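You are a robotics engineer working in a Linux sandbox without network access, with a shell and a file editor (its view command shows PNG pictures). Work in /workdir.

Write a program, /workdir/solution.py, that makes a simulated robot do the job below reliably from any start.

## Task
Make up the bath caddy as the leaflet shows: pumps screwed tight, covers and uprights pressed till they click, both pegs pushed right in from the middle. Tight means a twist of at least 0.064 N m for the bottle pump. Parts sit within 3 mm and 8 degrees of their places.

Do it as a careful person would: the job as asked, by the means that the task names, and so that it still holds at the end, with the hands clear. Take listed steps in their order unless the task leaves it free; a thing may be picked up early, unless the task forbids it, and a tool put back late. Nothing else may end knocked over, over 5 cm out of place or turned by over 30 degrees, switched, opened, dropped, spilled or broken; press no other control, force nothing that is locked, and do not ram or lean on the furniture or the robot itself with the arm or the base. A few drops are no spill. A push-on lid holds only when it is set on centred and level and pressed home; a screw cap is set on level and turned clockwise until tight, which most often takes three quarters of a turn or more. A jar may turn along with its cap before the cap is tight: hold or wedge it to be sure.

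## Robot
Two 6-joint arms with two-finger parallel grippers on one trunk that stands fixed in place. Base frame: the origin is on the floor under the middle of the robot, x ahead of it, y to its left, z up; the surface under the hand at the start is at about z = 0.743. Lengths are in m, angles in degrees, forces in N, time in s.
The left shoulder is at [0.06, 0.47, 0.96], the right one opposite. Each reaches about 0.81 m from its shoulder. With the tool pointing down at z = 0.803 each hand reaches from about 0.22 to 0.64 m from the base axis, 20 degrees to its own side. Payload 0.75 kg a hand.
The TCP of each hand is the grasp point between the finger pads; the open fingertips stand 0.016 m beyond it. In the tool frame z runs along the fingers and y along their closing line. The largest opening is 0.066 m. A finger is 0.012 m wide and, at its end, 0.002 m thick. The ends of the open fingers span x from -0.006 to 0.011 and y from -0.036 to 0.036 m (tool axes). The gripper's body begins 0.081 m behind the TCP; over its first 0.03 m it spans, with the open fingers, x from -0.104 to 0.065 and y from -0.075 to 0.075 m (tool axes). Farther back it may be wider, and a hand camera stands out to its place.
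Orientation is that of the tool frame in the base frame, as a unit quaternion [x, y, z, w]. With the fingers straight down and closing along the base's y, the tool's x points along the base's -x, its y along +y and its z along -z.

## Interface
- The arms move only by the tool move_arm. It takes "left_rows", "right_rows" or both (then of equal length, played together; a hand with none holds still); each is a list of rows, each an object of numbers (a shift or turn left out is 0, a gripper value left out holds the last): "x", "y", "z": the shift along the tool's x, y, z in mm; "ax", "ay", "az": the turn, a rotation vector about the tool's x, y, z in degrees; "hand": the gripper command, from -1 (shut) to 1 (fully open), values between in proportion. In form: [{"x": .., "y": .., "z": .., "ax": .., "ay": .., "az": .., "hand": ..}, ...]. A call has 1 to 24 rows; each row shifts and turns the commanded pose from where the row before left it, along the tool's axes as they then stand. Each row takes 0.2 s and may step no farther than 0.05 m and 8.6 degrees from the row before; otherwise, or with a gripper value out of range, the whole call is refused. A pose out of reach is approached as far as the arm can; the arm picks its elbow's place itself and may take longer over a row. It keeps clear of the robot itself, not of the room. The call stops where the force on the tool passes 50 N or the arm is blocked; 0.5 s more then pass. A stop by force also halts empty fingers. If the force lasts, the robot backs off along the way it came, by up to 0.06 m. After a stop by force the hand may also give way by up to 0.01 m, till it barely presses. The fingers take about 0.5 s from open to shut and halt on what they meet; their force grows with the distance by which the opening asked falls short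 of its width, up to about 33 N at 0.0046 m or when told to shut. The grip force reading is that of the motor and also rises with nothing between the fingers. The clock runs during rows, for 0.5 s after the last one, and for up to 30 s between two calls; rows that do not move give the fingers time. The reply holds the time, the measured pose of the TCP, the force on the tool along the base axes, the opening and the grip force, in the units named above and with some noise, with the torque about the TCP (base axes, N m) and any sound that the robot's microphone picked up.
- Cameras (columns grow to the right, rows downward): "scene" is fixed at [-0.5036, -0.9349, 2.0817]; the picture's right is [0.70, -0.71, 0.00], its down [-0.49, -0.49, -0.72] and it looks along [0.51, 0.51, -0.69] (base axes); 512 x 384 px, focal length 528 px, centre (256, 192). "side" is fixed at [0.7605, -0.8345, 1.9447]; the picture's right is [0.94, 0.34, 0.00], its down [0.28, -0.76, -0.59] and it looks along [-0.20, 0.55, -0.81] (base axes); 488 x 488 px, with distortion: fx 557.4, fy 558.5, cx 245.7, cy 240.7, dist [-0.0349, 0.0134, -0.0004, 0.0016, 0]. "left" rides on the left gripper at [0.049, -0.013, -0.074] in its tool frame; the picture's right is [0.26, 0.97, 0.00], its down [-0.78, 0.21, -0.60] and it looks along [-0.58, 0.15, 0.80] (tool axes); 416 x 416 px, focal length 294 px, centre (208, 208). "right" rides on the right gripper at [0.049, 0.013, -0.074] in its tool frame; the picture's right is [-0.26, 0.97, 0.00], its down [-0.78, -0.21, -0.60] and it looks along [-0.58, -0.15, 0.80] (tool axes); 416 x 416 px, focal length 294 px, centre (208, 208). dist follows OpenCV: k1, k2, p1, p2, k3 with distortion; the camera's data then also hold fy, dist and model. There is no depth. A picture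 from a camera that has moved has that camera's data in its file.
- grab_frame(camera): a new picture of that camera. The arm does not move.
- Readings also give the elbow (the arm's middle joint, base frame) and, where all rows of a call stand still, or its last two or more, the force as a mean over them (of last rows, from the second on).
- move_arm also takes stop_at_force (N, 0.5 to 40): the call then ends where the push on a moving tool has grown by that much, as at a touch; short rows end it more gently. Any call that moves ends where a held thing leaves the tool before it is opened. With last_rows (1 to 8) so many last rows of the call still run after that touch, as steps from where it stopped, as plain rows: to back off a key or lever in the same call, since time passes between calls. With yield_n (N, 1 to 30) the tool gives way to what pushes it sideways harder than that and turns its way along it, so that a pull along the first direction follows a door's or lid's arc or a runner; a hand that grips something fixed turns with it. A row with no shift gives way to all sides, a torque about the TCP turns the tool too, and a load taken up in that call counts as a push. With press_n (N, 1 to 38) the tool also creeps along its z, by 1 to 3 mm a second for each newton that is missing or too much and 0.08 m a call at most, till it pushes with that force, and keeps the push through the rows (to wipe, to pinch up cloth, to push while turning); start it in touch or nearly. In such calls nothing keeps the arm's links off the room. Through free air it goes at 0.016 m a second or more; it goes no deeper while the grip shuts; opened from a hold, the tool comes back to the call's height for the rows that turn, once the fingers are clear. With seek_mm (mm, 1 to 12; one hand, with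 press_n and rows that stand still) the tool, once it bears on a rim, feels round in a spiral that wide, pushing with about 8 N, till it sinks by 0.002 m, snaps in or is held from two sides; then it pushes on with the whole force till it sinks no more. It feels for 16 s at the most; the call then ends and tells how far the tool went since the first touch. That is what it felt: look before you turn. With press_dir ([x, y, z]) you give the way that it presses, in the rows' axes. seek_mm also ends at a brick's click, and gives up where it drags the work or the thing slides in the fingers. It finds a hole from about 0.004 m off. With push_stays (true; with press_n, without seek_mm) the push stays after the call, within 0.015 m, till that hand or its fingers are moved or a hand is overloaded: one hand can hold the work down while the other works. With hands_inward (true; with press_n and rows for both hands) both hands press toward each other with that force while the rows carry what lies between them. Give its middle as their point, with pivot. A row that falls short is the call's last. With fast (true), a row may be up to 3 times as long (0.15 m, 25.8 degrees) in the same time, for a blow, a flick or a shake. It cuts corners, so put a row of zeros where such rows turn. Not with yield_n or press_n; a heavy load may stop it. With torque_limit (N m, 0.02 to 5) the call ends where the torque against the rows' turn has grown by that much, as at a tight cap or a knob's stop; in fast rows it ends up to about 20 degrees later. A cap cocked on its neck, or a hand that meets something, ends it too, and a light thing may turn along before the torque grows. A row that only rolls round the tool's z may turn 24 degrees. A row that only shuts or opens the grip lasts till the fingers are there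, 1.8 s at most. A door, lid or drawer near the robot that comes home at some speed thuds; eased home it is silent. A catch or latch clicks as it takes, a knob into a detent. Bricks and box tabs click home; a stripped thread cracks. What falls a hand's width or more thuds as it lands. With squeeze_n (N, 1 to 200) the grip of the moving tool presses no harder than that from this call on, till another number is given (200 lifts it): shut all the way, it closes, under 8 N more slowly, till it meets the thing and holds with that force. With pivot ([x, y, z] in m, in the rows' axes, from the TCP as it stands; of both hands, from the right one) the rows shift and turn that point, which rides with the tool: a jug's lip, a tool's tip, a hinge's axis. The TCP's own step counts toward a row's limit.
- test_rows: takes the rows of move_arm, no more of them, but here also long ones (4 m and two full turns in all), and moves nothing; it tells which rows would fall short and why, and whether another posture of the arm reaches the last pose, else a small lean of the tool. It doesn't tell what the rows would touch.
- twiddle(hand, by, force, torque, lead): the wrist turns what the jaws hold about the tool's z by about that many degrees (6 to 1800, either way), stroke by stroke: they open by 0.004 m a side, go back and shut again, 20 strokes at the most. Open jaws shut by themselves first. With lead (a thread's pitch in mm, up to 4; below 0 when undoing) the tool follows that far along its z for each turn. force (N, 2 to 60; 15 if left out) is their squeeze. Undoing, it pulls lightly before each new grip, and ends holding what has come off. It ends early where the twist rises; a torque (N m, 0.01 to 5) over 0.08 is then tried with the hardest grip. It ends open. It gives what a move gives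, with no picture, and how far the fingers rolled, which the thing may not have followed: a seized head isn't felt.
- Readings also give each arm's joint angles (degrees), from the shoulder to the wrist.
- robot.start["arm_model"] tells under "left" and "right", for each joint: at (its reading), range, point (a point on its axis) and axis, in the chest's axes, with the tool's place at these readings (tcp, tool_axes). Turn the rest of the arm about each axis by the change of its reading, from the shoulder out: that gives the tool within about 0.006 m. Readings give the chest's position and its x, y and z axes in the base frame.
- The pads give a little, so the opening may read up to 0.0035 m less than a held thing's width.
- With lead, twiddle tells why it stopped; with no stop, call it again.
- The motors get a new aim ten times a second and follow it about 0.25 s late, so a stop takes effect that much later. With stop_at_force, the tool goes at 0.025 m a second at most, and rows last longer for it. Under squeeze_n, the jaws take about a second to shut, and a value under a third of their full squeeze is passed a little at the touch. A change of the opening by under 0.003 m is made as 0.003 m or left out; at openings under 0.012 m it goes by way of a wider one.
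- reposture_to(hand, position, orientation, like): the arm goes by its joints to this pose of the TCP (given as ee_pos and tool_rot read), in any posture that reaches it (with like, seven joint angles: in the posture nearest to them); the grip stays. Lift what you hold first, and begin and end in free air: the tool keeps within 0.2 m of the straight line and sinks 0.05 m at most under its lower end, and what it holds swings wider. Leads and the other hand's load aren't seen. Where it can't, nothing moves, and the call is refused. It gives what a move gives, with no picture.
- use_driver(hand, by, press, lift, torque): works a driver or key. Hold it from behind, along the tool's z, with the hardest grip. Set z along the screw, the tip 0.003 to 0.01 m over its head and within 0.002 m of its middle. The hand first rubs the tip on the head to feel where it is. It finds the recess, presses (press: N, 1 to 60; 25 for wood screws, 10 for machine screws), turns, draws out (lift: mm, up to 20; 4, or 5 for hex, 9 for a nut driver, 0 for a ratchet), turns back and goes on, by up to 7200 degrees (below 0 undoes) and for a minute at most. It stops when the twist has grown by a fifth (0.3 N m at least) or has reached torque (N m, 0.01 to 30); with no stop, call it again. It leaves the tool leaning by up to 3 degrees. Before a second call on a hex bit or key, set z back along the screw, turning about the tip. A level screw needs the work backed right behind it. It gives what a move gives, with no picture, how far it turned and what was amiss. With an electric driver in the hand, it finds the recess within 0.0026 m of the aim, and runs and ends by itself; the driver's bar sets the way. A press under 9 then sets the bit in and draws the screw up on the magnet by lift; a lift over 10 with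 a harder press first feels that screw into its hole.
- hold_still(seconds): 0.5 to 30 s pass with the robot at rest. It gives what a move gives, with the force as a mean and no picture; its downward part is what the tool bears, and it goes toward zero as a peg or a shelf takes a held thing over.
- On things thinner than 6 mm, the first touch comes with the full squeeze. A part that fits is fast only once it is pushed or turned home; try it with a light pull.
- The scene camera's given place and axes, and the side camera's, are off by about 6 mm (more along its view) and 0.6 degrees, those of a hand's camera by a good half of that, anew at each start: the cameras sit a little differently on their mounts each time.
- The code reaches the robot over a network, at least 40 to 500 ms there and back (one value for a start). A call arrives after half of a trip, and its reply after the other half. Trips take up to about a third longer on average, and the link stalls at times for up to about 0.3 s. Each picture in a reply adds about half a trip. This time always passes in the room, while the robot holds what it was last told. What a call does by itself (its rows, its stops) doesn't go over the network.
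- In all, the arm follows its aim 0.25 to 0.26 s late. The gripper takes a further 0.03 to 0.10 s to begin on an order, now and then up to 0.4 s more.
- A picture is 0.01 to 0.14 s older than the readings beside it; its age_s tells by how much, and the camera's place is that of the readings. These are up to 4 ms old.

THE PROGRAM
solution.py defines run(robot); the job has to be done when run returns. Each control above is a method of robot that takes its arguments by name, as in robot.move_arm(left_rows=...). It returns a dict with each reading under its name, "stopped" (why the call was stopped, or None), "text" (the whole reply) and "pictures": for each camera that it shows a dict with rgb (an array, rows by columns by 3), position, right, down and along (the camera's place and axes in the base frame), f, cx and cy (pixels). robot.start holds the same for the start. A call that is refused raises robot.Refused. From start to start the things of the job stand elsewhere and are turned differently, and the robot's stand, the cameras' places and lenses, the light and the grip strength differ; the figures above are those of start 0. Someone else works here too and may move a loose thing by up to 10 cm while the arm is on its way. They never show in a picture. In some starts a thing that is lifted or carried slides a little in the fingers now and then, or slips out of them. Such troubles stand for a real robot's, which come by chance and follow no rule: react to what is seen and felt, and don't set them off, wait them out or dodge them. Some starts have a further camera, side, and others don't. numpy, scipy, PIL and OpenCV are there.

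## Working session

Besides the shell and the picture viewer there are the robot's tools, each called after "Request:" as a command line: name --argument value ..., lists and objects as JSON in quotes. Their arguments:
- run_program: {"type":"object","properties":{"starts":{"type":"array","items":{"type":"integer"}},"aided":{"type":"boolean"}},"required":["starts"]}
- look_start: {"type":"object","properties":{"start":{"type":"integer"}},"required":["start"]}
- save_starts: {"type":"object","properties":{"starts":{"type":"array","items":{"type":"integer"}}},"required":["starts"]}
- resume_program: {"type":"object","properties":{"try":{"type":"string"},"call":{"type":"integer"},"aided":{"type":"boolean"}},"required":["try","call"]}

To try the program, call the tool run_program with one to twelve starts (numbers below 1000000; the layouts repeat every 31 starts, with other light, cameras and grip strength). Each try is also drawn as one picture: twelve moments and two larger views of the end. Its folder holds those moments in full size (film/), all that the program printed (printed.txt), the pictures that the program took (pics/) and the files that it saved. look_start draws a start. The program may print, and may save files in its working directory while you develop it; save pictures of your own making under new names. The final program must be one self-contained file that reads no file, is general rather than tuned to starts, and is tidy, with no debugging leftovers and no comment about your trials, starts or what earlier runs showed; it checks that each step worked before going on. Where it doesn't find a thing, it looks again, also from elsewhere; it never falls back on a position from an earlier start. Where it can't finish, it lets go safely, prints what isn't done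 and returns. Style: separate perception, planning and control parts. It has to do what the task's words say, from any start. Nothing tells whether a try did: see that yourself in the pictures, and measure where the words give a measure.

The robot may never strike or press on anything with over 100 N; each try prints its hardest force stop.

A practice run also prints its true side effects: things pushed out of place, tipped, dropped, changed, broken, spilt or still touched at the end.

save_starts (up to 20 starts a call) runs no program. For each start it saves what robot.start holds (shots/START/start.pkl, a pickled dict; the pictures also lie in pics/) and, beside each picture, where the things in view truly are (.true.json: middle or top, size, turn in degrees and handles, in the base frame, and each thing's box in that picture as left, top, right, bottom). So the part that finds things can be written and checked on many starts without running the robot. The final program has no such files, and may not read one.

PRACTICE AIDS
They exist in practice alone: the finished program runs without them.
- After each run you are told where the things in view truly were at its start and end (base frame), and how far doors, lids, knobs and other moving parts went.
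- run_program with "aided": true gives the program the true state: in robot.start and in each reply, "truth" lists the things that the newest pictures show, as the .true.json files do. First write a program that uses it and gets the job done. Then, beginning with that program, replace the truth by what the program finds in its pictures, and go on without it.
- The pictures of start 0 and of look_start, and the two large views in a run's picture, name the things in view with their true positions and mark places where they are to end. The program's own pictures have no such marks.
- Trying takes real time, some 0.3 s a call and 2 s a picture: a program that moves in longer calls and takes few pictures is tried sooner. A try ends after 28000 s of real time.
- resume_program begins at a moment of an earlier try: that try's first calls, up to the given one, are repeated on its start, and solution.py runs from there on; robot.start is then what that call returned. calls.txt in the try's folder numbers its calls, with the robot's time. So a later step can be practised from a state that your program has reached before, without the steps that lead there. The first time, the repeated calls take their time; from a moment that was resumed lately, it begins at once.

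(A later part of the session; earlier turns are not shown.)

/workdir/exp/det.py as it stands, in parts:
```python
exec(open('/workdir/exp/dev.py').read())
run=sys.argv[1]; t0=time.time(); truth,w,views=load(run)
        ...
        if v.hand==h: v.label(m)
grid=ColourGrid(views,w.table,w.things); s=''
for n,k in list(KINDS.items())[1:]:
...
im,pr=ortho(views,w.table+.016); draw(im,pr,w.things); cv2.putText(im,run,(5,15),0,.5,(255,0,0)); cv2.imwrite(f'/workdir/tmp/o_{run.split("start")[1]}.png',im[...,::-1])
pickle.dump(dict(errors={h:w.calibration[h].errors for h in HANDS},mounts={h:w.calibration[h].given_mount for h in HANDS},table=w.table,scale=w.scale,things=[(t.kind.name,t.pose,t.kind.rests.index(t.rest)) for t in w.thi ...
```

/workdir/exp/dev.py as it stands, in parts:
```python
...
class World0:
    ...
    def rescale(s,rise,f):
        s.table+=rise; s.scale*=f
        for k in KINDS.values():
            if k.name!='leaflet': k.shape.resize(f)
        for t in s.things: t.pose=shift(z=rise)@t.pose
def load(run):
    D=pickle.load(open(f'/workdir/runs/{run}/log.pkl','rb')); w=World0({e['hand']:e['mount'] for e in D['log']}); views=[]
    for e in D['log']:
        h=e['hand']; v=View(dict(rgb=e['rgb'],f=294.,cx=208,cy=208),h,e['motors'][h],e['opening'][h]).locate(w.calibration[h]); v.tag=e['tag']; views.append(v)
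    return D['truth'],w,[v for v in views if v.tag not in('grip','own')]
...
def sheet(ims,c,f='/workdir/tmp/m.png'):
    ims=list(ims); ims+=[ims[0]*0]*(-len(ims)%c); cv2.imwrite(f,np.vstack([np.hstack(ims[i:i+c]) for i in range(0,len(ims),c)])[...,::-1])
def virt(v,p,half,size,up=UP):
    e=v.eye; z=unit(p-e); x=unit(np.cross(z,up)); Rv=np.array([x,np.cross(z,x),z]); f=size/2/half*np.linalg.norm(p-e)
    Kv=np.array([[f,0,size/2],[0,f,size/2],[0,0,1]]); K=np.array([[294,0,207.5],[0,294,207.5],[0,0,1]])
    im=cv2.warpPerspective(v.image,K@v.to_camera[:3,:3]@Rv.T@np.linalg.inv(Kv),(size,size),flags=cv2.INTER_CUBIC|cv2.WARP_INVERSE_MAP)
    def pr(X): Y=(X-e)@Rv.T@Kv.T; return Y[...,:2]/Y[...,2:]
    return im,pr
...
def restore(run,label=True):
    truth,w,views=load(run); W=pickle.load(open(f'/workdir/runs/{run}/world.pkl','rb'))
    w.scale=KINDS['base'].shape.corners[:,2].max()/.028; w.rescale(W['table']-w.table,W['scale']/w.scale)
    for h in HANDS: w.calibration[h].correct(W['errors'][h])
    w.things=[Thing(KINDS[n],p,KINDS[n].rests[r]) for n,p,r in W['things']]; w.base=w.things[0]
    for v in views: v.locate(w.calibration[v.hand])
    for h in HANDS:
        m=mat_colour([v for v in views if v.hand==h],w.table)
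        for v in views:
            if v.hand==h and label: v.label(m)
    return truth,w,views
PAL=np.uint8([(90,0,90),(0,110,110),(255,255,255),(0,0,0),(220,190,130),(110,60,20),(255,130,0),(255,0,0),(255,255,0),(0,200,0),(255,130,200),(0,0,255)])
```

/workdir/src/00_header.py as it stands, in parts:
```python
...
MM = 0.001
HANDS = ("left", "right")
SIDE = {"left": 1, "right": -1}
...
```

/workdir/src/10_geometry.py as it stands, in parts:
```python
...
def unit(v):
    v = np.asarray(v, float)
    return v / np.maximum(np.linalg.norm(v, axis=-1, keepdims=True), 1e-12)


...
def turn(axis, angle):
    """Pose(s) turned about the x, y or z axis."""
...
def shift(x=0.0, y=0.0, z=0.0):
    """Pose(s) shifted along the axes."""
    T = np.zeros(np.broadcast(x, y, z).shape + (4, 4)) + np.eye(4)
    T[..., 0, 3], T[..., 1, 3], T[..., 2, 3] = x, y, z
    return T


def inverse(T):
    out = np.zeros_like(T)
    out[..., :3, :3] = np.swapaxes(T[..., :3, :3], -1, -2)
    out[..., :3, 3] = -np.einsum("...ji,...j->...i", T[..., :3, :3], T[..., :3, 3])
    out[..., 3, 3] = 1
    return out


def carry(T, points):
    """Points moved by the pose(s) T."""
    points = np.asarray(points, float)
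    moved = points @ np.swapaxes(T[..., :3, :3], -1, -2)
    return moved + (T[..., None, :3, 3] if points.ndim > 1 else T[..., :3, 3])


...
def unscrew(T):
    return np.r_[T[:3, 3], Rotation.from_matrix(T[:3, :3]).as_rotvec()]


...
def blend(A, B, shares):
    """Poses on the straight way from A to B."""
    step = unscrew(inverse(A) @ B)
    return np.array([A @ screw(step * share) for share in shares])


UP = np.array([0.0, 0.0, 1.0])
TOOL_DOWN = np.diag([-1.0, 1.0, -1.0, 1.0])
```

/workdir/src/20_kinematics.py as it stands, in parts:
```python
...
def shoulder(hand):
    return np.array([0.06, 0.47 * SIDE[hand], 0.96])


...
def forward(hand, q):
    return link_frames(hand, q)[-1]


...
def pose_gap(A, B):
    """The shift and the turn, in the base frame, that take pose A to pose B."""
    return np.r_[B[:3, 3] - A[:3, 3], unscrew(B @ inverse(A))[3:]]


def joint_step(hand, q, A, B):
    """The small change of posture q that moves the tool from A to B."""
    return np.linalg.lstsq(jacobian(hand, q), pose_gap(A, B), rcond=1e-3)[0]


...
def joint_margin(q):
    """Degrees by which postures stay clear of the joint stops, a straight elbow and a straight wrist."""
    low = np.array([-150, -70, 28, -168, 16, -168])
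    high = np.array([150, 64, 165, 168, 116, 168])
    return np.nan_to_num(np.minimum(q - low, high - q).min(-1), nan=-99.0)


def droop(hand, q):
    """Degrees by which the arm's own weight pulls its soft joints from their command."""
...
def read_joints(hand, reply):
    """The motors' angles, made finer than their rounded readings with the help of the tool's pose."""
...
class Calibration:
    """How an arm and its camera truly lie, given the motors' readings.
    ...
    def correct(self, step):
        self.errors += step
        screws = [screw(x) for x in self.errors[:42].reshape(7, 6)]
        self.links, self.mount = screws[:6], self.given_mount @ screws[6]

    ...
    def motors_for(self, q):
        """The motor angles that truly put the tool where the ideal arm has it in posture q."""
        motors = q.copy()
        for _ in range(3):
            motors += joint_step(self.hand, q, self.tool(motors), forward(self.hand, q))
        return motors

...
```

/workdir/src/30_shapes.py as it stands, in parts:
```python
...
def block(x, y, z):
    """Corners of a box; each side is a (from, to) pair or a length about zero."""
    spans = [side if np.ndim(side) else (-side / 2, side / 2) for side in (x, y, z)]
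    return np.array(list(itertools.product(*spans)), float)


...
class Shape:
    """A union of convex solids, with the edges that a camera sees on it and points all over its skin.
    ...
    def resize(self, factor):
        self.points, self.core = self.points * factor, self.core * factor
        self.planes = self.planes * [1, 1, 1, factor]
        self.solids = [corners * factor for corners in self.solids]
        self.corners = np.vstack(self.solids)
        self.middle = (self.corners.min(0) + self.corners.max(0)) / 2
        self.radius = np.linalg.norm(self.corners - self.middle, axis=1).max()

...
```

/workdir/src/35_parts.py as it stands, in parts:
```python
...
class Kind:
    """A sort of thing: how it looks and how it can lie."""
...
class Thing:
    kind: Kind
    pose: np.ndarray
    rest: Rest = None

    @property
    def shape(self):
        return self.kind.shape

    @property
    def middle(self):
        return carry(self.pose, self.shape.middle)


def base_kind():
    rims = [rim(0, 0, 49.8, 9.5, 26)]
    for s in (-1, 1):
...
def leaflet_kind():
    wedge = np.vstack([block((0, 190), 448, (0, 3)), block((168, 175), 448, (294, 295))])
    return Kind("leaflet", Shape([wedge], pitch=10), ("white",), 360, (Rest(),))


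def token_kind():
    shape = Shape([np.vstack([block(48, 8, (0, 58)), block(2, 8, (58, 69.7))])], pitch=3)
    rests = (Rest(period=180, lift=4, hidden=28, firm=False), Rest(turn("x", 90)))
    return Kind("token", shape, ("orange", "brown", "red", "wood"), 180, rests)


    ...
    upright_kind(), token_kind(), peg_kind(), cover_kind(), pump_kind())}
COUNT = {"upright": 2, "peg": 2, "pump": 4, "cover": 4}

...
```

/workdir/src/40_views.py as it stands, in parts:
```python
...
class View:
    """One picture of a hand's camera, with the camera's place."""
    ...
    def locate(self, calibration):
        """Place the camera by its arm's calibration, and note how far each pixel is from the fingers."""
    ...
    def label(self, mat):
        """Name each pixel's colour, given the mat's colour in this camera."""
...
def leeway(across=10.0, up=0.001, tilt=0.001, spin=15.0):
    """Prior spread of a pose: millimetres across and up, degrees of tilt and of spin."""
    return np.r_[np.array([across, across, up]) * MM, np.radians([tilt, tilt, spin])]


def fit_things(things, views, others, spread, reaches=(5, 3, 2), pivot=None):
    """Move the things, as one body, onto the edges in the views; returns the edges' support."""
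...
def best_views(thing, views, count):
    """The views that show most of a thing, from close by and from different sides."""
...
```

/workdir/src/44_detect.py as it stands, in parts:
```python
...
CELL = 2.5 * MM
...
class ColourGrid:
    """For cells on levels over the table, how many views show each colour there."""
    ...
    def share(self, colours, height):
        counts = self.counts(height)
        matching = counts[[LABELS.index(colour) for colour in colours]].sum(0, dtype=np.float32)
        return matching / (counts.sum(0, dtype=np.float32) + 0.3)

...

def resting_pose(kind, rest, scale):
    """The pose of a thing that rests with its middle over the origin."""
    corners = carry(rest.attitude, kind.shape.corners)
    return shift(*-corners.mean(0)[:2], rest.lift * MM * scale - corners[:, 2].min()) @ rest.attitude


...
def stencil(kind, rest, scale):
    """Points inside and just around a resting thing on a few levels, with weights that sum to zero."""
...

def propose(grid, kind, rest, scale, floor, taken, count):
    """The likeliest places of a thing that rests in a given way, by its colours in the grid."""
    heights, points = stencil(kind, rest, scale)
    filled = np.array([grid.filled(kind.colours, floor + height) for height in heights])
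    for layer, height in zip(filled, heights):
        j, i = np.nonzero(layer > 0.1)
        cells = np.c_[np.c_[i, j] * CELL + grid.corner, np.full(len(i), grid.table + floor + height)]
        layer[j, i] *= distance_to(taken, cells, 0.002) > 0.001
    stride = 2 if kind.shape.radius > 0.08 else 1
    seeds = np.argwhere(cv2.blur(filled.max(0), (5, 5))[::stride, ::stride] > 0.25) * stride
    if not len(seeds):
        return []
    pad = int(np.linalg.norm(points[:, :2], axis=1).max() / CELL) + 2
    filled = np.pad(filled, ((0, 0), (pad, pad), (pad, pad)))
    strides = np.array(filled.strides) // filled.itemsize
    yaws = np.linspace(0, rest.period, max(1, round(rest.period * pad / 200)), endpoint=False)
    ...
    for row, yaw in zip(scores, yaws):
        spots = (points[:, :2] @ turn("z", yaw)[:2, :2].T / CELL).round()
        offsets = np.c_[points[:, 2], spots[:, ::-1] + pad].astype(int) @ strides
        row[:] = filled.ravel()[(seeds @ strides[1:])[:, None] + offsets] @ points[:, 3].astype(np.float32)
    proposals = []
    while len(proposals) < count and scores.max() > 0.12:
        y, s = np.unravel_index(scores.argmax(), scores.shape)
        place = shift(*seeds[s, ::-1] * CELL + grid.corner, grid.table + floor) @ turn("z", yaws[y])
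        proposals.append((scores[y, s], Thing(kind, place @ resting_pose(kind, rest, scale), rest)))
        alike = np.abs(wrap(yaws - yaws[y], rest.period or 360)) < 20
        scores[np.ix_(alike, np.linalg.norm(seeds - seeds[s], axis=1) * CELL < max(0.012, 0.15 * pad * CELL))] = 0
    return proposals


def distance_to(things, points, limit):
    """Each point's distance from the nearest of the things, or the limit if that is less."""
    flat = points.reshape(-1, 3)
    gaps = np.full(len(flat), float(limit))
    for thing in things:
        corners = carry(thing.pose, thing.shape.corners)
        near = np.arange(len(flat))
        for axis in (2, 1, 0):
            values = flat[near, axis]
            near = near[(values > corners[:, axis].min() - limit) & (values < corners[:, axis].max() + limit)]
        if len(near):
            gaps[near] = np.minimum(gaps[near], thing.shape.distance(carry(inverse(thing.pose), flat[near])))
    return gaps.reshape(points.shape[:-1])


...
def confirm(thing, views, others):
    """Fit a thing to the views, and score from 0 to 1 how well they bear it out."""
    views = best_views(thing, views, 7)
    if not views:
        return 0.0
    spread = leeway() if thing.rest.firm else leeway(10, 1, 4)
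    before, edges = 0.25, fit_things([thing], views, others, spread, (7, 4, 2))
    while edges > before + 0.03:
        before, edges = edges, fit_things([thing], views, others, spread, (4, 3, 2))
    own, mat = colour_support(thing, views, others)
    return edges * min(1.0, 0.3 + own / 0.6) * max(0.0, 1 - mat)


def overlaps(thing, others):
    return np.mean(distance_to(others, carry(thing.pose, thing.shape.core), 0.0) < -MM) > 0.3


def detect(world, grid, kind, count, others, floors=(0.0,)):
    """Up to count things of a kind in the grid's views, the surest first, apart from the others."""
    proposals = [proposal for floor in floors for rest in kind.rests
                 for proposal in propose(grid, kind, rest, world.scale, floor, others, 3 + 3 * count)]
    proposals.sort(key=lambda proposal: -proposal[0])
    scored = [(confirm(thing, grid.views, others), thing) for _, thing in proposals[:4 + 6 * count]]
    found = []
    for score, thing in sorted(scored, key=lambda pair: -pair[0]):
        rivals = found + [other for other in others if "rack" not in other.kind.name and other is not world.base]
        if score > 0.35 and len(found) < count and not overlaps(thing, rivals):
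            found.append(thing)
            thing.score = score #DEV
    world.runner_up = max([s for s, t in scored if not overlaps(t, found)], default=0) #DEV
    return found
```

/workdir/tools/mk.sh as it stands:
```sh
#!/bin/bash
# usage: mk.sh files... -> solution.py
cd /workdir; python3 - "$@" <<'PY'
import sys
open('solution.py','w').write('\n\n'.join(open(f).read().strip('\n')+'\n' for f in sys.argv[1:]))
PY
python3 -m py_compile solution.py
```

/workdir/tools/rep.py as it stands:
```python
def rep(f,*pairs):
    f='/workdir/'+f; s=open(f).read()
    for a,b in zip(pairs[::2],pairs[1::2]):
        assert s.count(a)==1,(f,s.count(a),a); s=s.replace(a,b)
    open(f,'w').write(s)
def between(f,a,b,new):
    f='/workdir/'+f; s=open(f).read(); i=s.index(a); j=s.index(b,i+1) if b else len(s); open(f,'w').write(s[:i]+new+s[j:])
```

View /workdir/tmp/m.png

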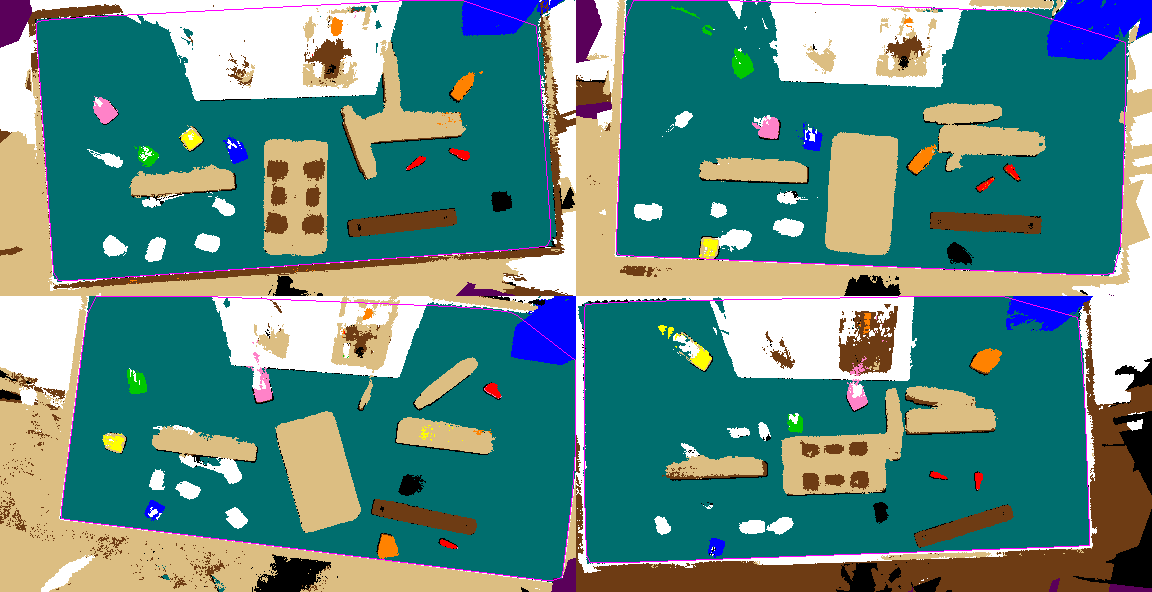

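```bash
cd /workdir && export OMP_NUM_THREADS=1 && PYTHONPATH=tools python3 - <<'E'
from rep import *
rep('src/44_detect.py',
'''def resting_pose(kind, rest, scale):''','''def find_mat(grid):
    """The mat, as a tall block that has everything on the table inside it."""
    mask = cv2.morphologyEx(np.uint8(grid.share(["mat"], 0.0) > 0.6), cv2.MORPH_OPEN, np.ones((7, 7)))
    patches, _ = ndimage.label(cv2.dilate(mask, np.ones((9, 9))))
    patches *= mask
    sizes = np.bincount(patches.ravel())
    cells = np.argwhere((sizes[patches] > sizes[1:].max() / 4) & (patches > 0))[:, ::-1]
    centre, size, yaw = cv2.minAreaRect(np.float32(cells * CELL + grid.corner))
    shape = Shape([block(*np.array(size) / MM, 2000)], pitch=500)
    return Thing(Kind("mat", shape, ("mat",), 180, ()), shift(*centre, grid.table) @ turn("z", yaw))


def resting_pose(kind, rest, scale):''',
'''def propose(grid, kind, rest, scale, floor, taken, count):
    """The likeliest places of a thing that rests in a given way, by its colours in the grid."""
    heights, points = stencil(kind, rest, scale)''','''def propose(world, grid, kind, rest, floor, taken, count):
    """The likeliest places of a thing that rests in a given way, by its colours in the grid."""
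    heights, points = stencil(kind, rest, world.scale)''',
'''        layer[j, i] *= distance_to(taken, cells, 0.002) > 0.001''','''        layer[j, i] *= (distance_to(taken, cells, 0.002) > 0.001) & (world.mat.distance(cells) < 0.0)''',
'''place @ resting_pose(kind, rest, scale), rest)))''','''place @ resting_pose(kind, rest, world.scale), rest)))''',
'''thing.shape.distance(carry(inverse(thing.pose), flat[near]))''','''thing.distance(flat[near])''',
'''propose(grid, kind, rest, world.scale, floor, others, 3 + 3 * count)]
    proposals.sort(key=lambda proposal: -proposal[0])
    scored = [(confirm(thing, grid.views, others), thing) for _, thing in proposals[:4 + 6 * count]]
    found = []
    for score, thing in sorted(scored, key=lambda pair: -pair[0]):
        rivals = found + [other for other in others if "rack" not in other.kind.name and other is not world.base]
        if score > 0.35 and len(found) < count and not overlaps(thing, rivals):
            found.append(thing)
            thing.score = score #DEV
    world.runner_up = max([s for s, t in scored if not overlaps(t, found)], default=0) #DEV
    return found''','''propose(world, grid, kind, rest, floor, others, 20 + 5 * count)]
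    proposals.sort(key=lambda proposal: -proposal[0])
    rivals = [other for other in others if "rack" not in other.kind.name and other is not world.base]
    tried, found = [], []
    while proposals and len(tried) < 25 + 15 * count and sum(thing.score > 0.6 for thing in found) < count:
        for _, thing in proposals[:4 + 5 * count]:
            confirm(thing, grid.views, others)
            tried.append(thing)
        del proposals[:4 + 5 * count]
        found = []
        for thing in sorted(tried, key=lambda thing: -thing.score):
            if thing.score > 0.3 and len(found) < count and not overlaps(thing, rivals + found):
                found.append(thing)
    world.runner_up = max([t.score for t in tried if not overlaps(t, found)], default=0) #DEV
    return found''',
'''    if not views:
        return 0.0
    spread = leeway() if''','''    thing.score = 0.0
    if not views:
        return 0.0
    spread = leeway() if''',
'''    return edges * min(1.0, 0.3 + own / 0.6) * max(0.0, 1 - mat)''','''    thing.score = edges * min(1.0, 0.3 + own / 0.6) * max(0.0, 1 - mat)
    return thing.score''')
rep('src/35_parts.py','''    rest: Rest = None
''','''    rest: Rest = None
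    score: float = 0.0      # how well the pictures last bore it out
''','''        return carry(self.pose, self.shape.middle)
''','''        return carry(self.pose, self.shape.middle)

    def distance(self, points):
        return self.shape.distance(carry(inverse(self.pose), points))
''','("orange", "brown", "red", "wood")','("orange", "yellow", "brown", "red", "wood")',
'''    wedge = np.vstack([block((0, 190), 448, (0, 3)), block((168, 175), 448, (294, 295))])
    return Kind("leaflet", Shape([wedge], pitch=10)''','''    board = np.vstack([block((0, 12), 435, (0, 0.1)), block((163, 164), 435, (285, 285.1))])
    return Kind("leaflet", Shape([board], pitch=10)''')
rep('exp/dev.py',"            if k.name!='leaflet': k.shape.resize(f)","            k.shape.resize(f)")
rep('exp/det.py',"grid=ColourGrid(views,w.table,w.things); s=''","grid=ColourGrid(views,w.table,w.things); s=''; w.mat=find_mat(grid)","table=w.table,scale","mat=(w.mat.pose,w.mat.shape.solids[0]),table=w.table,scale")
E
seq 0 10 | xargs -P2 -I{} python3 exp/det.py 011_start{}
```

```text
011_start0 k 1.031 t 1 13 3 off [5.17 2.27 0.13] med 0.5 !wooden bath token 886mm 10deg 
     lea:38(19) pum:85(27) tok:63(17) han:82(0) yel:81(0) gre:69(0) pin:81(0) blu:69(45) bla:80(0) ora:84(0) upr:78,75(0) tok:46(43) peg:80,80(0) cov:94,94,90,77(24) pum:85,84,82,82(0)
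011_start1 k 1.063 t 1 13 3 off [ 0.17  0.1  -0.4 ] med 0.6 !wooden bath token 759mm 12deg 
     lea:61(16) pum:60(31) tok:76(19) han:90(0) yel:68(16) gre:62(25) pin:76(0) blu:62(41) bla:71(0) ora:83(0) upr:90,80(0) tok:40(39) peg:83,80(0) cov:92,90,90,79(0) pum:86,83,79,72(23)
011_start3 k 1.008 t 1 13 3 off [-7.9   2.95 -1.45] med 0.6 !wooden bath token 274mm 15deg 
     lea:55(26) pum:88(30) tok:80(23) han:95(0) yel:78(0) gre:75(0) pin:82(0) blu:70(34) bla:72(0) ora:91(0) upr:90,83(0) tok:45(45) peg:80,78(0) cov:88,87,82,68(0) pum:87,84,80,80(27)
011_start2 k 1.048 t 1 14 3 off [-0.85  0.87 -1.93] med 0.6 !wooden bath token 685mm 13deg 
     lea:48(16) pum:78(27) tok:89(31) han:75(0) yel:85(0) gre:79(0) pin:85(0) blu:61(35) bla:79(0) ora:90(0) upr:91,75(0) tok:53(43) peg:80,78(0) cov:90,86,84,77(0) pum:86,83,80,79(19)
011_start5 k 0.994 t 1 12 3 off [ 5.25 -9.02 -1.28] med 0.7 !blue refill bottle 1010mm 90deg !wooden bath token 382mm 9deg 
     lea:62(21) pum:81(23) tok:84(23) han:88(0) yel:69(0) gre:60(0) pin:71(0) blu:32(30) bla:67(0) ora:85(0) upr:88,70(0) tok:49(47) peg:79,73(0) cov:92,91,90,82(0) pum:83,82,82,78(23)
011_start4 k 1.027 t 1 14 3 off [-2.65  1.05 -0.82] med 0.6 !blue refill bottle 1151mm 0deg !wooden bath token 706mm 6deg 
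     lea:(19)MISSING pum:84(32) tok:91(25) han:89(0) yel:83(0) gre:79(0) pin:89(0) blu:33(27) bla:50(14) ora:89(0) upr:87,86(0) tok:39(39) peg:81,81(0) cov:92,89,89,85(0) pum:84,83,82,82(23)
011_start6 k 0.938 t 1 14 3 off [-1.97  1.49 -2.71] med 0.6 !wooden bath token 287mm 16deg 
     lea:64(45) pum:93(42) tok:88(20) han:89(0) yel:81(0) gre:70(0) pin:76(0) blu:62(23) bla:52(12) ora:88(0) upr:91,78(52) tok:66(57) peg:83,82(0) cov:93,92,92,91(0) pum:90,85,83,75(28)
011_start7 k 1.035 t 1 13 3 off [-2.02 -3.52 -2.05] med 0.7 !wooden bath token 700mm 5deg 
     lea:42(31) pum:82(26) tok:83(24) han:88(0) yel:76(0) gre:70(0) pin:77(0) blu:63(27) bla:63(0) ora:85(0) upr:84,73(0) tok:38(35) peg:74,72(0) cov:95,91,89,79(0) pum:86,83,80,80(21)
011_start8 k 0.953 t 1 13 3 off [-6.12  4.23 -1.72] med 0.5 !wooden bath token 672mm 17deg 
     lea:39(19) pum:92(33) tok:89(20) han:90(0) yel:79(34) gre:66(0) pin:74(0) blu:59(30) bla:70(0) ora:86(0) upr:74,72(0) tok:53(60) peg:81,78(0) cov:68,59,56,49(39) pum:83,83,81,81(31)
011_start9 k 1.062 t 1 18 3 off [-1.    1.04 -1.84] med 0.5 !blue refill bottle 857mm 90deg !wooden bath token 704mm 7deg !bottle pump 141mm 0deg 
     lea:41(33) pum:88(28) tok:87(20) han:86(0) yel:83(0) gre:69(0) pin:81(0) blu:37(34) bla:77(0) ora:83(0) upr:87,48(25) tok:46(36) peg:79,77(0) cov:78,72,70,53(30) pum:85,81,80,32(26)
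011_start10 k 0.977 t 1 13 3 off [-1.9  -3.61 -0.36] med 0.5 !wooden bath token 786mm 14deg 
     lea:61(32) pum:85(20) tok:78(18) han:83(0) yel:78(0) gre:59(0) pin:82(0) blu:55(36) bla:73(0) ora:70(0) upr:90,86(39) tok:40(39) peg:77,72(0) cov:88,81,77,71(0) pum:83,81,78,72(17)
```

```bash
cd /workdir && export OMP_NUM_THREADS=1 && PYTHONPATH=tools python3 - <<'E'
from rep import *
rep('exp/dev.py',"; w.base=w.things[0]\n","; w.base=w.things[0]\n    w.mat=Thing(Kind('mat',Shape([W['mat'][1]/MM],pitch=500),(),180,()),W['mat'][0])\n")
E
cat > exp/blue.py <<'E'
exec(open('/workdir/exp/dev.py').read())
ims=[]
for n,name in ((4,'blue'),(5,'blue'),(9,'blue')):
    truth,w,views=restore(f'011_start{n}')
    t=[t for t in truth if name in t['name']][0]; k=KINDS['blue bottle']
    th=Thing(k,shift(*t['centre'][:2],w.table)@turn('z',t['yaw']),k.rests[0]); print(confirm(th,views,[]),th.middle)
    g=ColourGrid(views,w.table,w.things[:5])
    print([(round(float(s),2),a.middle[:2]) for s,a in propose(w,g,k,k.rests[0],0,w.things[:5],8)])
    for v in best_views(th,views,4):
        ims.append(virt(v,th.middle,.07,150)[0]); v.image=PAL[v.labels]; ims.append(virt(v,th.middle,.07,150)[0])
sheet(ims,8)
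E
python3 exp/blue.py
```

```text
0.61934916718992 [0.33 0.39 0.78]
[(0.49, array([ 0.89, -0.65])), (0.49, array([ 0.89, -0.63])), (0.44, array([ 0.89, -0.62])), (0.44, array([ 0.9 , -0.65])), (0.43, array([ 0.9 , -0.64])), (0.43, array([ 0.9 , -0.64])), (0.41, array([ 0.81, -0.6 ])), (0.4, array([ 0.81, -0.6 ]))]
0.1810563737240678 [0.37 0.34 0.78]
[(0.56, array([ 0.84, -0.7 ])), (0.46, array([ 0.85, -0.7 ])), (0.45, array([ 0.78, -0.69])), (0.43, array([ 0.8, -0.7])), (0.43, array([ 0.84, -0.7 ])), (0.42, array([ 0.78, -0.7 ])), (0.41, array([ 0.84, -0.7 ])), (0.41, array([ 0.76, -0.67]))]
0.688195744674744 [0.32 0.18 0.79]
[(0.58, array([ 0.84, -0.67])), (0.49, array([ 0.84, -0.67])), (0.47, array([ 0.83, -0.67])), (0.47, array([ 0.76, -0.6 ])), (0.46, array([ 0.84, -0.68])), (0.44, array([ 0.77, -0.61])), (0.44, array([ 0.84, -0.68])), (0.44, array([ 0.84, -0.67]))]
```

View /workdir/tmp/m.png

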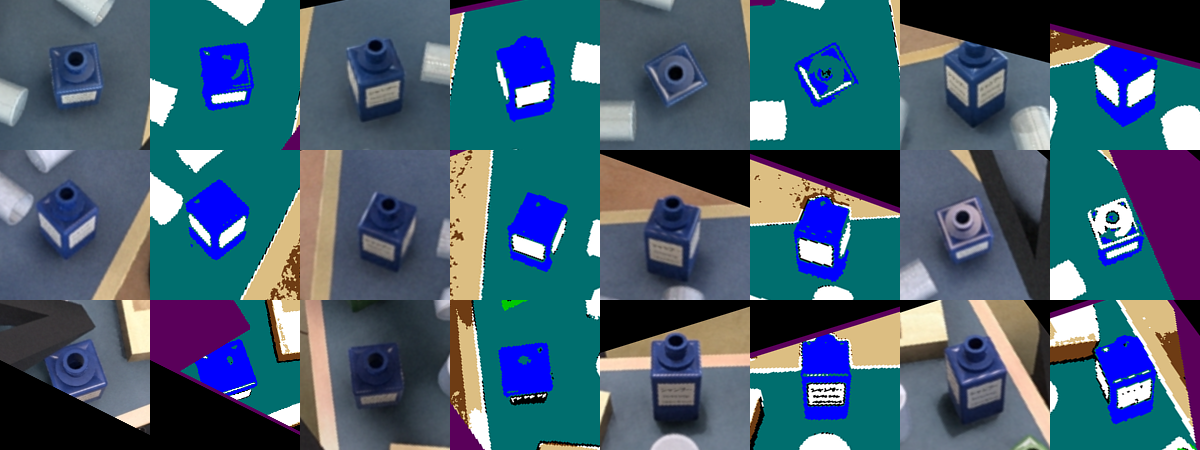

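```bash
cd /workdir && export OMP_NUM_THREADS=1 && PYTHONPATH=tools python3 - <<'E'
from rep import *
rep('src/44_detect.py',
'''        scores[np.ix_(alike, np.linalg.norm(seeds - seeds[s], axis=1) * CELL < max(0.012, 0.15 * pad * CELL))] = 0
    return proposals
''','''        apart = np.linalg.norm(seeds - seeds[s], axis=1) * CELL
        scores[np.ix_(alike, apart < max(0.012, 0.15 * pad * CELL))] = 0
        scores[:, apart < 0.06] *= 0.88
    return proposals


def racked(world, kind):
    """The things of a kind that the racks' slots could hold."""
    return [Thing(kind, rack.pose @ shift(x * MM * world.scale) @ resting_pose(kind, rest, world.scale), rest)
            for rack in world.things for name, x in SLOTS.get(rack.kind.name, ()) if name == kind.name
            for rest in kind.rests if rest.hidden]
''','''    proposals.sort(key=lambda proposal: -proposal[0])
''','''    proposals = racked(world, kind) + [thing for _, thing in sorted(proposals, key=lambda pair: -pair[0])]
''','for _, thing in proposals[:4 + 5 * count]:','for thing in proposals[:4 + 5 * count]:',
'dtype=np.float32) + 0.3)','dtype=np.float32) + 0.7)')
rep('src/35_parts.py','''COUNT = {''','''SLOTS = {"pump rack": [("pump", 65.2 * i) for i in (-1.5, -0.5, 0.5, 1.5)],
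         "token rack": [("upright", -85), ("upright", -20), ("token", 65)]}
COUNT = {''')
E
cat > src/60_arm.py <<'E'
# ======================================================================================================
# Control: one arm
# ======================================================================================================

FRICTION = np.array([0.3, 0.6, 0.45, 0.22, 0.15, 0.3])      # degrees by which a moving joint trails its aim
STIFFNESS = np.radians([43, 265, 227, 78, 37, 10.4])        # N m for each degree that it is held back
FULL_OPENING = 0.066
REST = {"x": 0.0}


class Trouble(Exception):
    """A step did not go as planned."""


def steps_between(hand, aims):
    """The shifts (mm) and turns (degrees), along the tool's own axes, from each posture to the next."""
    poses = forward(hand, aims)
    steps = inverse(poses[:-1]) @ poses[1:]
    return steps[:, :3, 3] / MM, Rotation.from_matrix(steps[:, :3, :3]).as_rotvec(degrees=True)


def respace(points, marks, wanted):
    return np.stack([np.interp(wanted, marks, column) for column in np.transpose(points)], 1)


def rows_along(hand, aims, pace):
    """Rows that lead through the postures at up to pace mm a row, and ease out at the end."""
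    aims = respace(aims, np.arange(len(aims)), np.linspace(0, len(aims) - 1, 20 * len(aims) - 19))
    shifts, turns = (np.linalg.norm(steps, axis=1) for steps in steps_between(hand, aims))
    swings = np.maximum(turns, 0.7 * np.abs(np.diff(aims, axis=0)).max(1))
    marks = np.r_[0, np.cumsum(np.maximum(shifts / pace, swings / min(7.8, pace / 2)) + 1e-9)]
    count = 1
    while (speeds := np.minimum(np.arange(count, 0, -1) ** 1.5 / 9, np.minimum(np.arange(count) + 0.5, 1))).sum() < marks[-1]:
        count += 1
    steps = np.hstack(steps_between(hand, respace(aims, marks, np.r_[0, np.cumsum(speeds)] * marks[-1] / speeds.sum())))
    return [dict(zip(("x", "y", "z", "ax", "ay", "az"), step.tolist())) for step in steps]


class Arm:
    """Moves one tool to where it truly should be, allowing for the joints' give and friction."""

    def __init__(self, robot, hand, calibration):
        self.robot, self.hand, self.calibration = robot, hand, calibration
        self.bias = np.zeros(6)
        self.note(robot.start)
        self.anchor()

    @property
    def tool(self):
        return self.calibration.tool(self.motors)

    @property
    def posture(self):
        return self.motors + joint_step(self.hand, self.motors, forward(self.hand, self.motors), self.tool)

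    def note(self, reply):
        self.reply = reply
        self.motors, self.opening = read_joints(self.hand, reply), reply[f"{self.hand}_opening"]

    def aim_for(self, motors, way=0.0):
        """The command that brings the motors to these angles when they come the given way."""
        return motors - droop(self.hand, motors) + self.bias + FRICTION * np.clip(way / 0.05, -1, 1)

    def anchor(self):
        """Command the present pose outright, so that the command is known again."""
        self.aim = self.aim_for(self.motors)
        pose = forward(self.hand, self.aim)
        try:
            self.note(self.robot.reposture_to(hand=self.hand, position=pose[:3, 3].tolist(),
                                              orientation=Rotation.from_matrix(pose[:3, :3]).as_quat().tolist(),
                                              like=list(self.reply[f"{self.hand}_joint angles"])))
        except self.robot.Refused as refusal:
            print(f"The {self.hand} arm keeps its command: {refusal}")

    def send(self, rows, **options):
        for first in range(0, len(rows), 24):
            self.note(self.robot.move_arm(**{f"{self.hand}_rows": rows[first:first + 24]}, **options))
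            if self.reply["stopped"] or "out of reach" in self.reply["text"]:
                reason = self.reply["stopped"] or "out of reach"
                self.anchor()
                raise Trouble(f"the {self.hand} arm was stopped ({reason})")

    def command(self, aims, pace, rest=1):
        rows = rows_along(self.hand, np.vstack([self.aim, *aims]), pace)
        self.aim = aims[-1]
        self.send(rows + [REST] * rest)

    def follow(self, postures, pace=40.0, free=True):
        """Pass through the postures; in free air, learn from where the joints come to rest."""
        path = [self.motors] + [self.calibration.motors_for(q) for q in postures]
        self.command([self.aim_for(motors, motors - before) for before, motors in zip(path, path[1:])], pace)
        if free:
            self.learn(path[-1], np.abs(path[-1] - path[-2]) > 0.05)

    def learn(self, motors, driven):
        self.bias = np.clip(self.bias + 0.4 * driven * np.clip(motors - self.motors, -0.5, 0.5), -1.2, 1.2)

    def line(self, start, goal):
        """Postures on the straight way between two poses."""
        gap = pose_gap(start, goal)
        count = 1 + int(max(np.linalg.norm(gap[:3]) / 0.008, np.linalg.norm(gap[3:]) / 0.05))
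        postures = posture(self.hand, blend(start, goal, np.r_[0.15, 1:count + 1] / count))
        if joint_margin(postures[-1]) < -4:
            raise Trouble(f"the {self.hand} arm does not reach")
        return postures[joint_margin(postures) > -99]

    def glide(self, goal, pace=15.0, free=True):
        self.follow(self.line(self.tool, goal), pace, free)

    def settle(self, goal, points, tolerance, tries=5):
        """Nudge the joints until points that ride with the tool are, seen from above, where the goal has them."""
        motors = self.calibration.motors_for(self.line(goal, goal)[-1])
        for _ in range(tries):
            miss = (carry(self.tool, points) - carry(goal, points)) * [1, 1, 0.4]
            if np.linalg.norm(miss, axis=-1).max() < tolerance:
                break
            way = motors - self.motors
            driven = np.abs(way) > [0.03, 0.06, 0.05, 0.06, 0.06, 0.1]
            self.command([self.aim_for(motors, way * driven * 9)], 5.0)
            self.learn(motors, driven)

    def jaws(self, opening, squeeze=200):
        """Open the fingers that wide, or with 0 shut them on a thing with the given squeeze."""
        order = float(np.clip(2 * opening / FULL_OPENING - 1, -1, 1))
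        self.send([{"hand": order}] + [REST] * (3 if opening == 0 else 1), squeeze_n=squeeze)

    def look(self):
        picture = self.robot.grab_frame(camera=self.hand)["pictures"][self.hand]
        return View(picture, self.hand, self.motors, self.opening).locate(self.calibration)
E
seq 0 10 | xargs -P2 -I{} python3 exp/det.py 011_start{} | sed 's/.*lea/lea/; s/pum.*blu/blu/; s/bla.*tok/tok/; s/peg.*//' | paste - -; python3 -c "
import cv2,numpy as np
cv2.imwrite('tmp/m.png',np.vstack([cv2.imread(f'tmp/o_{i}.png') for i in (0,9)]))"
```

```text
011_start1 k 1.063 t 1 11 3 off [ 0.07  0.15 -0.45] med 0.6 	lea:61(18) blu:62(23) tok:77(38) 
011_start0 k 1.031 t 1 11 3 off [5.26 2.34 0.1 ] med 0.6 	lea:45(19) blu:69(42) tok:76(42) 
011_start2 k 1.048 t 1 12 3 off [-0.83  0.84 -1.92] med 0.6 	lea:48(16) blu:61(34) tok:75(52) 
011_start3 k 1.008 t 1 12 3 off [-7.93  2.99 -1.51] med 0.6 !wooden bath token 704mm 7deg 	lea:55(26) blu:70(28) tok:44(44) 
011_start5 k 0.994 t 1 11 3 off [ 5.26 -9.28 -1.29] med 0.7 	lea:62(21) blu:54(32) tok:80(39) 
011_start4 k 1.027 t 1 12 3 off [-2.56  1.01 -0.83] med 0.5 	lea:41(19) blu:61(27) tok:71(39) 
011_start6 k 0.938 t 1 11 3 off [-1.85  1.48 -2.85] med 0.6 	lea:64(45) blu:62(23) tok:82(42) 
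011_start7 k 1.035 t 1 11 3 off [-2.45 -3.73 -2.05] med 0.6 	lea:78(31) blu:63(27) tok:66(35) 
011_start8 k 0.953 t 1 11 3 off [-5.85  4.28 -1.72] med 0.6 	lea:39(19) blu:58(30) tok:77(43) 
011_start9 k 1.062 t 1 13 3 off [-0.96  1.03 -1.73] med 0.5 	lea:40(23) blu:71(36) tok:75(45) 
011_start10 k 0.977 t 1 10 3 off [-2.   -3.7  -0.37] med 0.5 	lea:61(13) blu:55(36) tok:68(37) 
```

View /workdir/tmp/m.png

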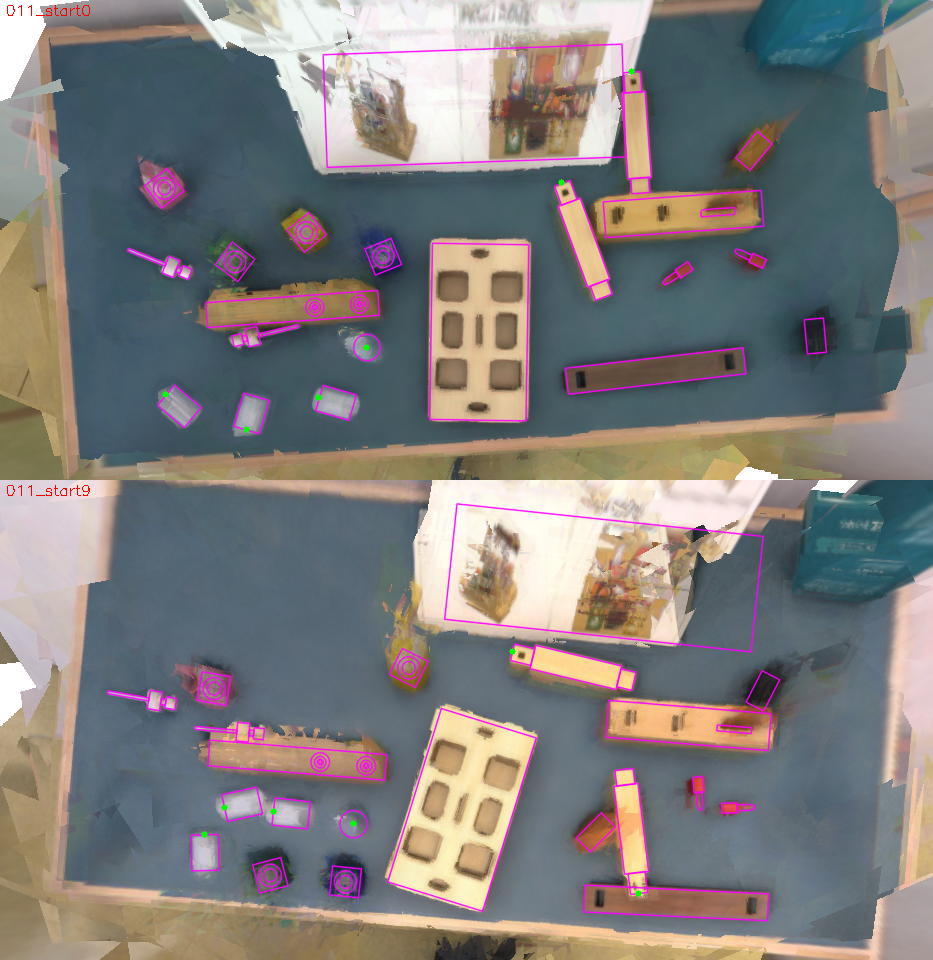

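```bash
cd /workdir && export OMP_NUM_THREADS=1 && cat > exp/t0.py <<'E'
import pickle
np.set_printoptions(precision=1,suppress=True,linewidth=200)
LOG=[];PICS=[]
class W0: pass
def cached(run):
    W=pickle.load(open(f'/workdir/runs/{run}/world.pkl','rb')); w=W0(); w.table=W['table']; w.scale=W['scale']
    for k in KINDS.values(): k.shape.resize(w.scale)
    w.calibration={h:Calibration(h,W['mounts'][h]) for h in HANDS}
    for h in HANDS: w.calibration[h].correct(W['errors'][h])
    w.things=[Thing(KINDS[n],p,KINDS[n].rests[r]) for n,p,r in W['things']]; w.base=w.things[0]
    return w
class A0(Arm):
    def send(s,rows,**o):
        try: Arm.send(s,rows,**o)
        finally:
            r=s.reply; h=s.hand; LOG.append(dict(h=h,aim=s.aim.copy(),m=s.motors,F=r[h+'_force'],M=r[h+'_wrist_torque'],t=r['time'],bias=s.bias.copy()))
            if 'sound' in r['text'] or 'click' in r['text']: print('   SOUND',[l for l in r['text'].split('\n') if 'sound' in l or 'click' in l])
    def over(s,T,z):
        T0=s.tool; a=shift(z=max(0,z-T0[2,3]))@T0; b=shift(z=max(0,z-T[2,3]))@T
        qa,qb=posture(s.hand,a),posture(s.hand,b); assert joint_margin(qb)>-3,qb
        s.follow(np.vstack([s.line(T0,a),np.linspace(qa,qb,8)[1:],s.line(b,T)]))
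    def pic(s,tag):
        v=s.look(); PICS.append((tag,dict(rgb=v.image,f=294.,cx=208,cy=208),s.hand,s.motors,s.opening)); return v
    def say(s,tag,goal=None):
        r=s.reply; h=s.hand; e=pose_gap(goal,s.tool) if goal is not None else np.zeros(6)
        print(f"{r['time']:.0f} {tag}: e {e[:3]*1000} {np.degrees(e[3:])} F {np.array(r[h+'_force'])} op {s.opening*1000:.1f} g {r[h+'_grip_force']}")
def pinch(hand,p,close,tilt,k=1,flip=False):
    "pad centre at p; closing along close; leaning so that it points away from the shoulder"
    best=None
    for sg in (1,-1):
        y=unit(close)*sg; out=np.cross(y,UP); out=unit(out*np.sign(out@(p-shoulder(hand))))
        z=-UP*np.cos(np.radians(tilt))+out*np.sin(np.radians(tilt)); T=shift(*p); T[:3,:3]=np.c_[np.cross(y,z),y,z]; T=T@shift(-.0035,0,-.008)
        q=posture(hand,T); c=-abs(q[5]+q[3]) if not flip else abs(q[5]+q[3])
        if best is None or c>best[0]: best=c,T
    return best[1]
def find(w,n,i=0): return [t for t in w.things if t.kind.name==n][i]
def park(h): return shift(.3,.45*SIDE[h],1.05)@TOOL_DOWN
def pick(w,a,t,T,width,sq,z=.1):
    a.jaws(min(.066,width+.02)); a.over(shift(z=.05)@T,w.table+.17); a.settle(shift(z=.05)@T,[0,0,0],.001); a.say('hover',shift(z=.05)@T); a.pic('hover')
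    a.glide(T); a.say('down',T); a.settle(T,[0,0,0],.001); a.say('settled',T); a.jaws(0,sq); a.say('shut',T)
    H=inverse(a.tool)@t.pose; H=shift(0,-carry(H,[0,0,.03])[1],0)@H
    a.glide(shift(z=z)@T); a.say('lifted',shift(z=z)@T); v=a.pic('lifted'); t.pose=a.tool@H
    s=fit_things([t],[v],[],leeway(2,2,3,2)); H2=inverse(a.tool)@t.pose; e=unscrew(inverse(H)@H2); print('   in hand',round(s,2),e[:3]*1000,np.degrees(e[3:]))
    return H
def insert(w,a,t,H,seat,rim,over=.006,zt=.19):
    T=seat@inverse(H); top=shift(z=rim+.005)@T; P=carry(H,[[0,0,0]])
    a.over(shift(z=.02)@top,w.table+zt); a.glide(top,5); a.say('top',top); a.settle(top,P,.0006); a.say('top settled',top); v=a.pic('top')
    t.pose=a.tool@H; b=Thing(w.base.kind,w.base.pose); s=fit_things([b],[v],w.things[1:],leeway(3,spin=1)); e=pose_gap(w.base.pose,b.pose); print('   base',round(s,2),e[:3]*1000,np.degrees(e[3:]))
    p0=t.pose; s=fit_things([t],[v],w.things,leeway(1.5,1,3,2),pivot=carry(a.tool,[.0035,0,.008])); e=pose_gap(p0,t.pose); print('   held',round(s,2),e[:3]*1000,np.degrees(e[3:]))
    H=inverse(a.tool)@t.pose; T=b.pose@inverse(w.base.pose)@seat@inverse(H); top=shift(z=rim+.003)@T; w.base.pose=b.pose
    a.settle(top,P,.0006); a.say('top again',top)
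    for d in (rim-.006,rim/3,0,-over): a.follow(a.line(top,shift(z=d)@T),4,free=False); top=shift(z=d)@T; a.say('in %.0f'%(d*1000),T)
    t.pose=a.tool@H
    return T
def release(w,a,by=.01,z=.08):
    T=a.tool; a.command([a.aim_for(a.motors)],5); a.jaws(min(.066,a.opening+by)); a.say('open',T); a.glide(shift(z=z)@T); a.pic('after')
def run(robot):
    try: test(robot)
    finally: pickle.dump(dict(log=LOG,pics=PICS),open('t.pkl','wb'))
E
cat > exp/t1.py <<'E'
def test(robot):
    w=cached('011_start0'); k=w.scale*MM; A={h:A0(robot,h,w.calibration[h]) for h in HANDS}
    for h in HANDS: A[h].follow([posture(h,park(h))])
    if w.base.pose[1,0]<0: w.base.pose=w.base.pose@turn('z',180)
    a=A['right']; t=find(w,'token')
    H=pick(w,a,t,pinch('right',carry(t.pose,[0,0,50*k]),t.pose[:3,1],0),.008,20,.06)
    S=min((w.base.pose@shift(0,0,6*k)@turn('z',y) for y in(0,180)),key=lambda S:-S[:3,0]@t.pose[:3,0])
    insert(w,a,t,H,S,22*k,zt=.14); release(w,a,z=.05)
    t=find(w,'black soap')
    H=pick(w,a,t,pinch('right',carry(t.pose,[0,0,44*k]),t.pose[:3,1],0),.028,15)
    S=max((w.base.pose@shift(0,38*k,6*k)@turn('z',y) for y in(0,180)),key=lambda S:-abs(posture('right',S@inverse(H))[5]))
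    insert(w,a,t,H,S,22*k,zt=.15); release(w,a); a.over(park('right'),.9)
    a=A['left']; t=find(w,'green bottle')
    H=pick(w,a,t,pinch('left',carry(t.pose,[0,0,52*k]),max(t.pose[:3,:2].T,key=lambda c:abs(c[1])),30),.042,15)
    S=max((w.base.pose@shift(62*k,38*k,6*k)@turn('z',y) for y in(0,90,180,270)),key=lambda S:np.nan_to_num(-abs(posture('left',S@inverse(H))[3]),nan=-999))
    insert(w,a,t,H,S,22*k); release(w,a)
    pickle.dump([t.pose for t in w.things],open('poses.pkl','wb'))
E
tools/mk.sh src/[0-4]*.py src/60_arm.py exp/t0.py exp/t1.py
```

```text
(no output)
```

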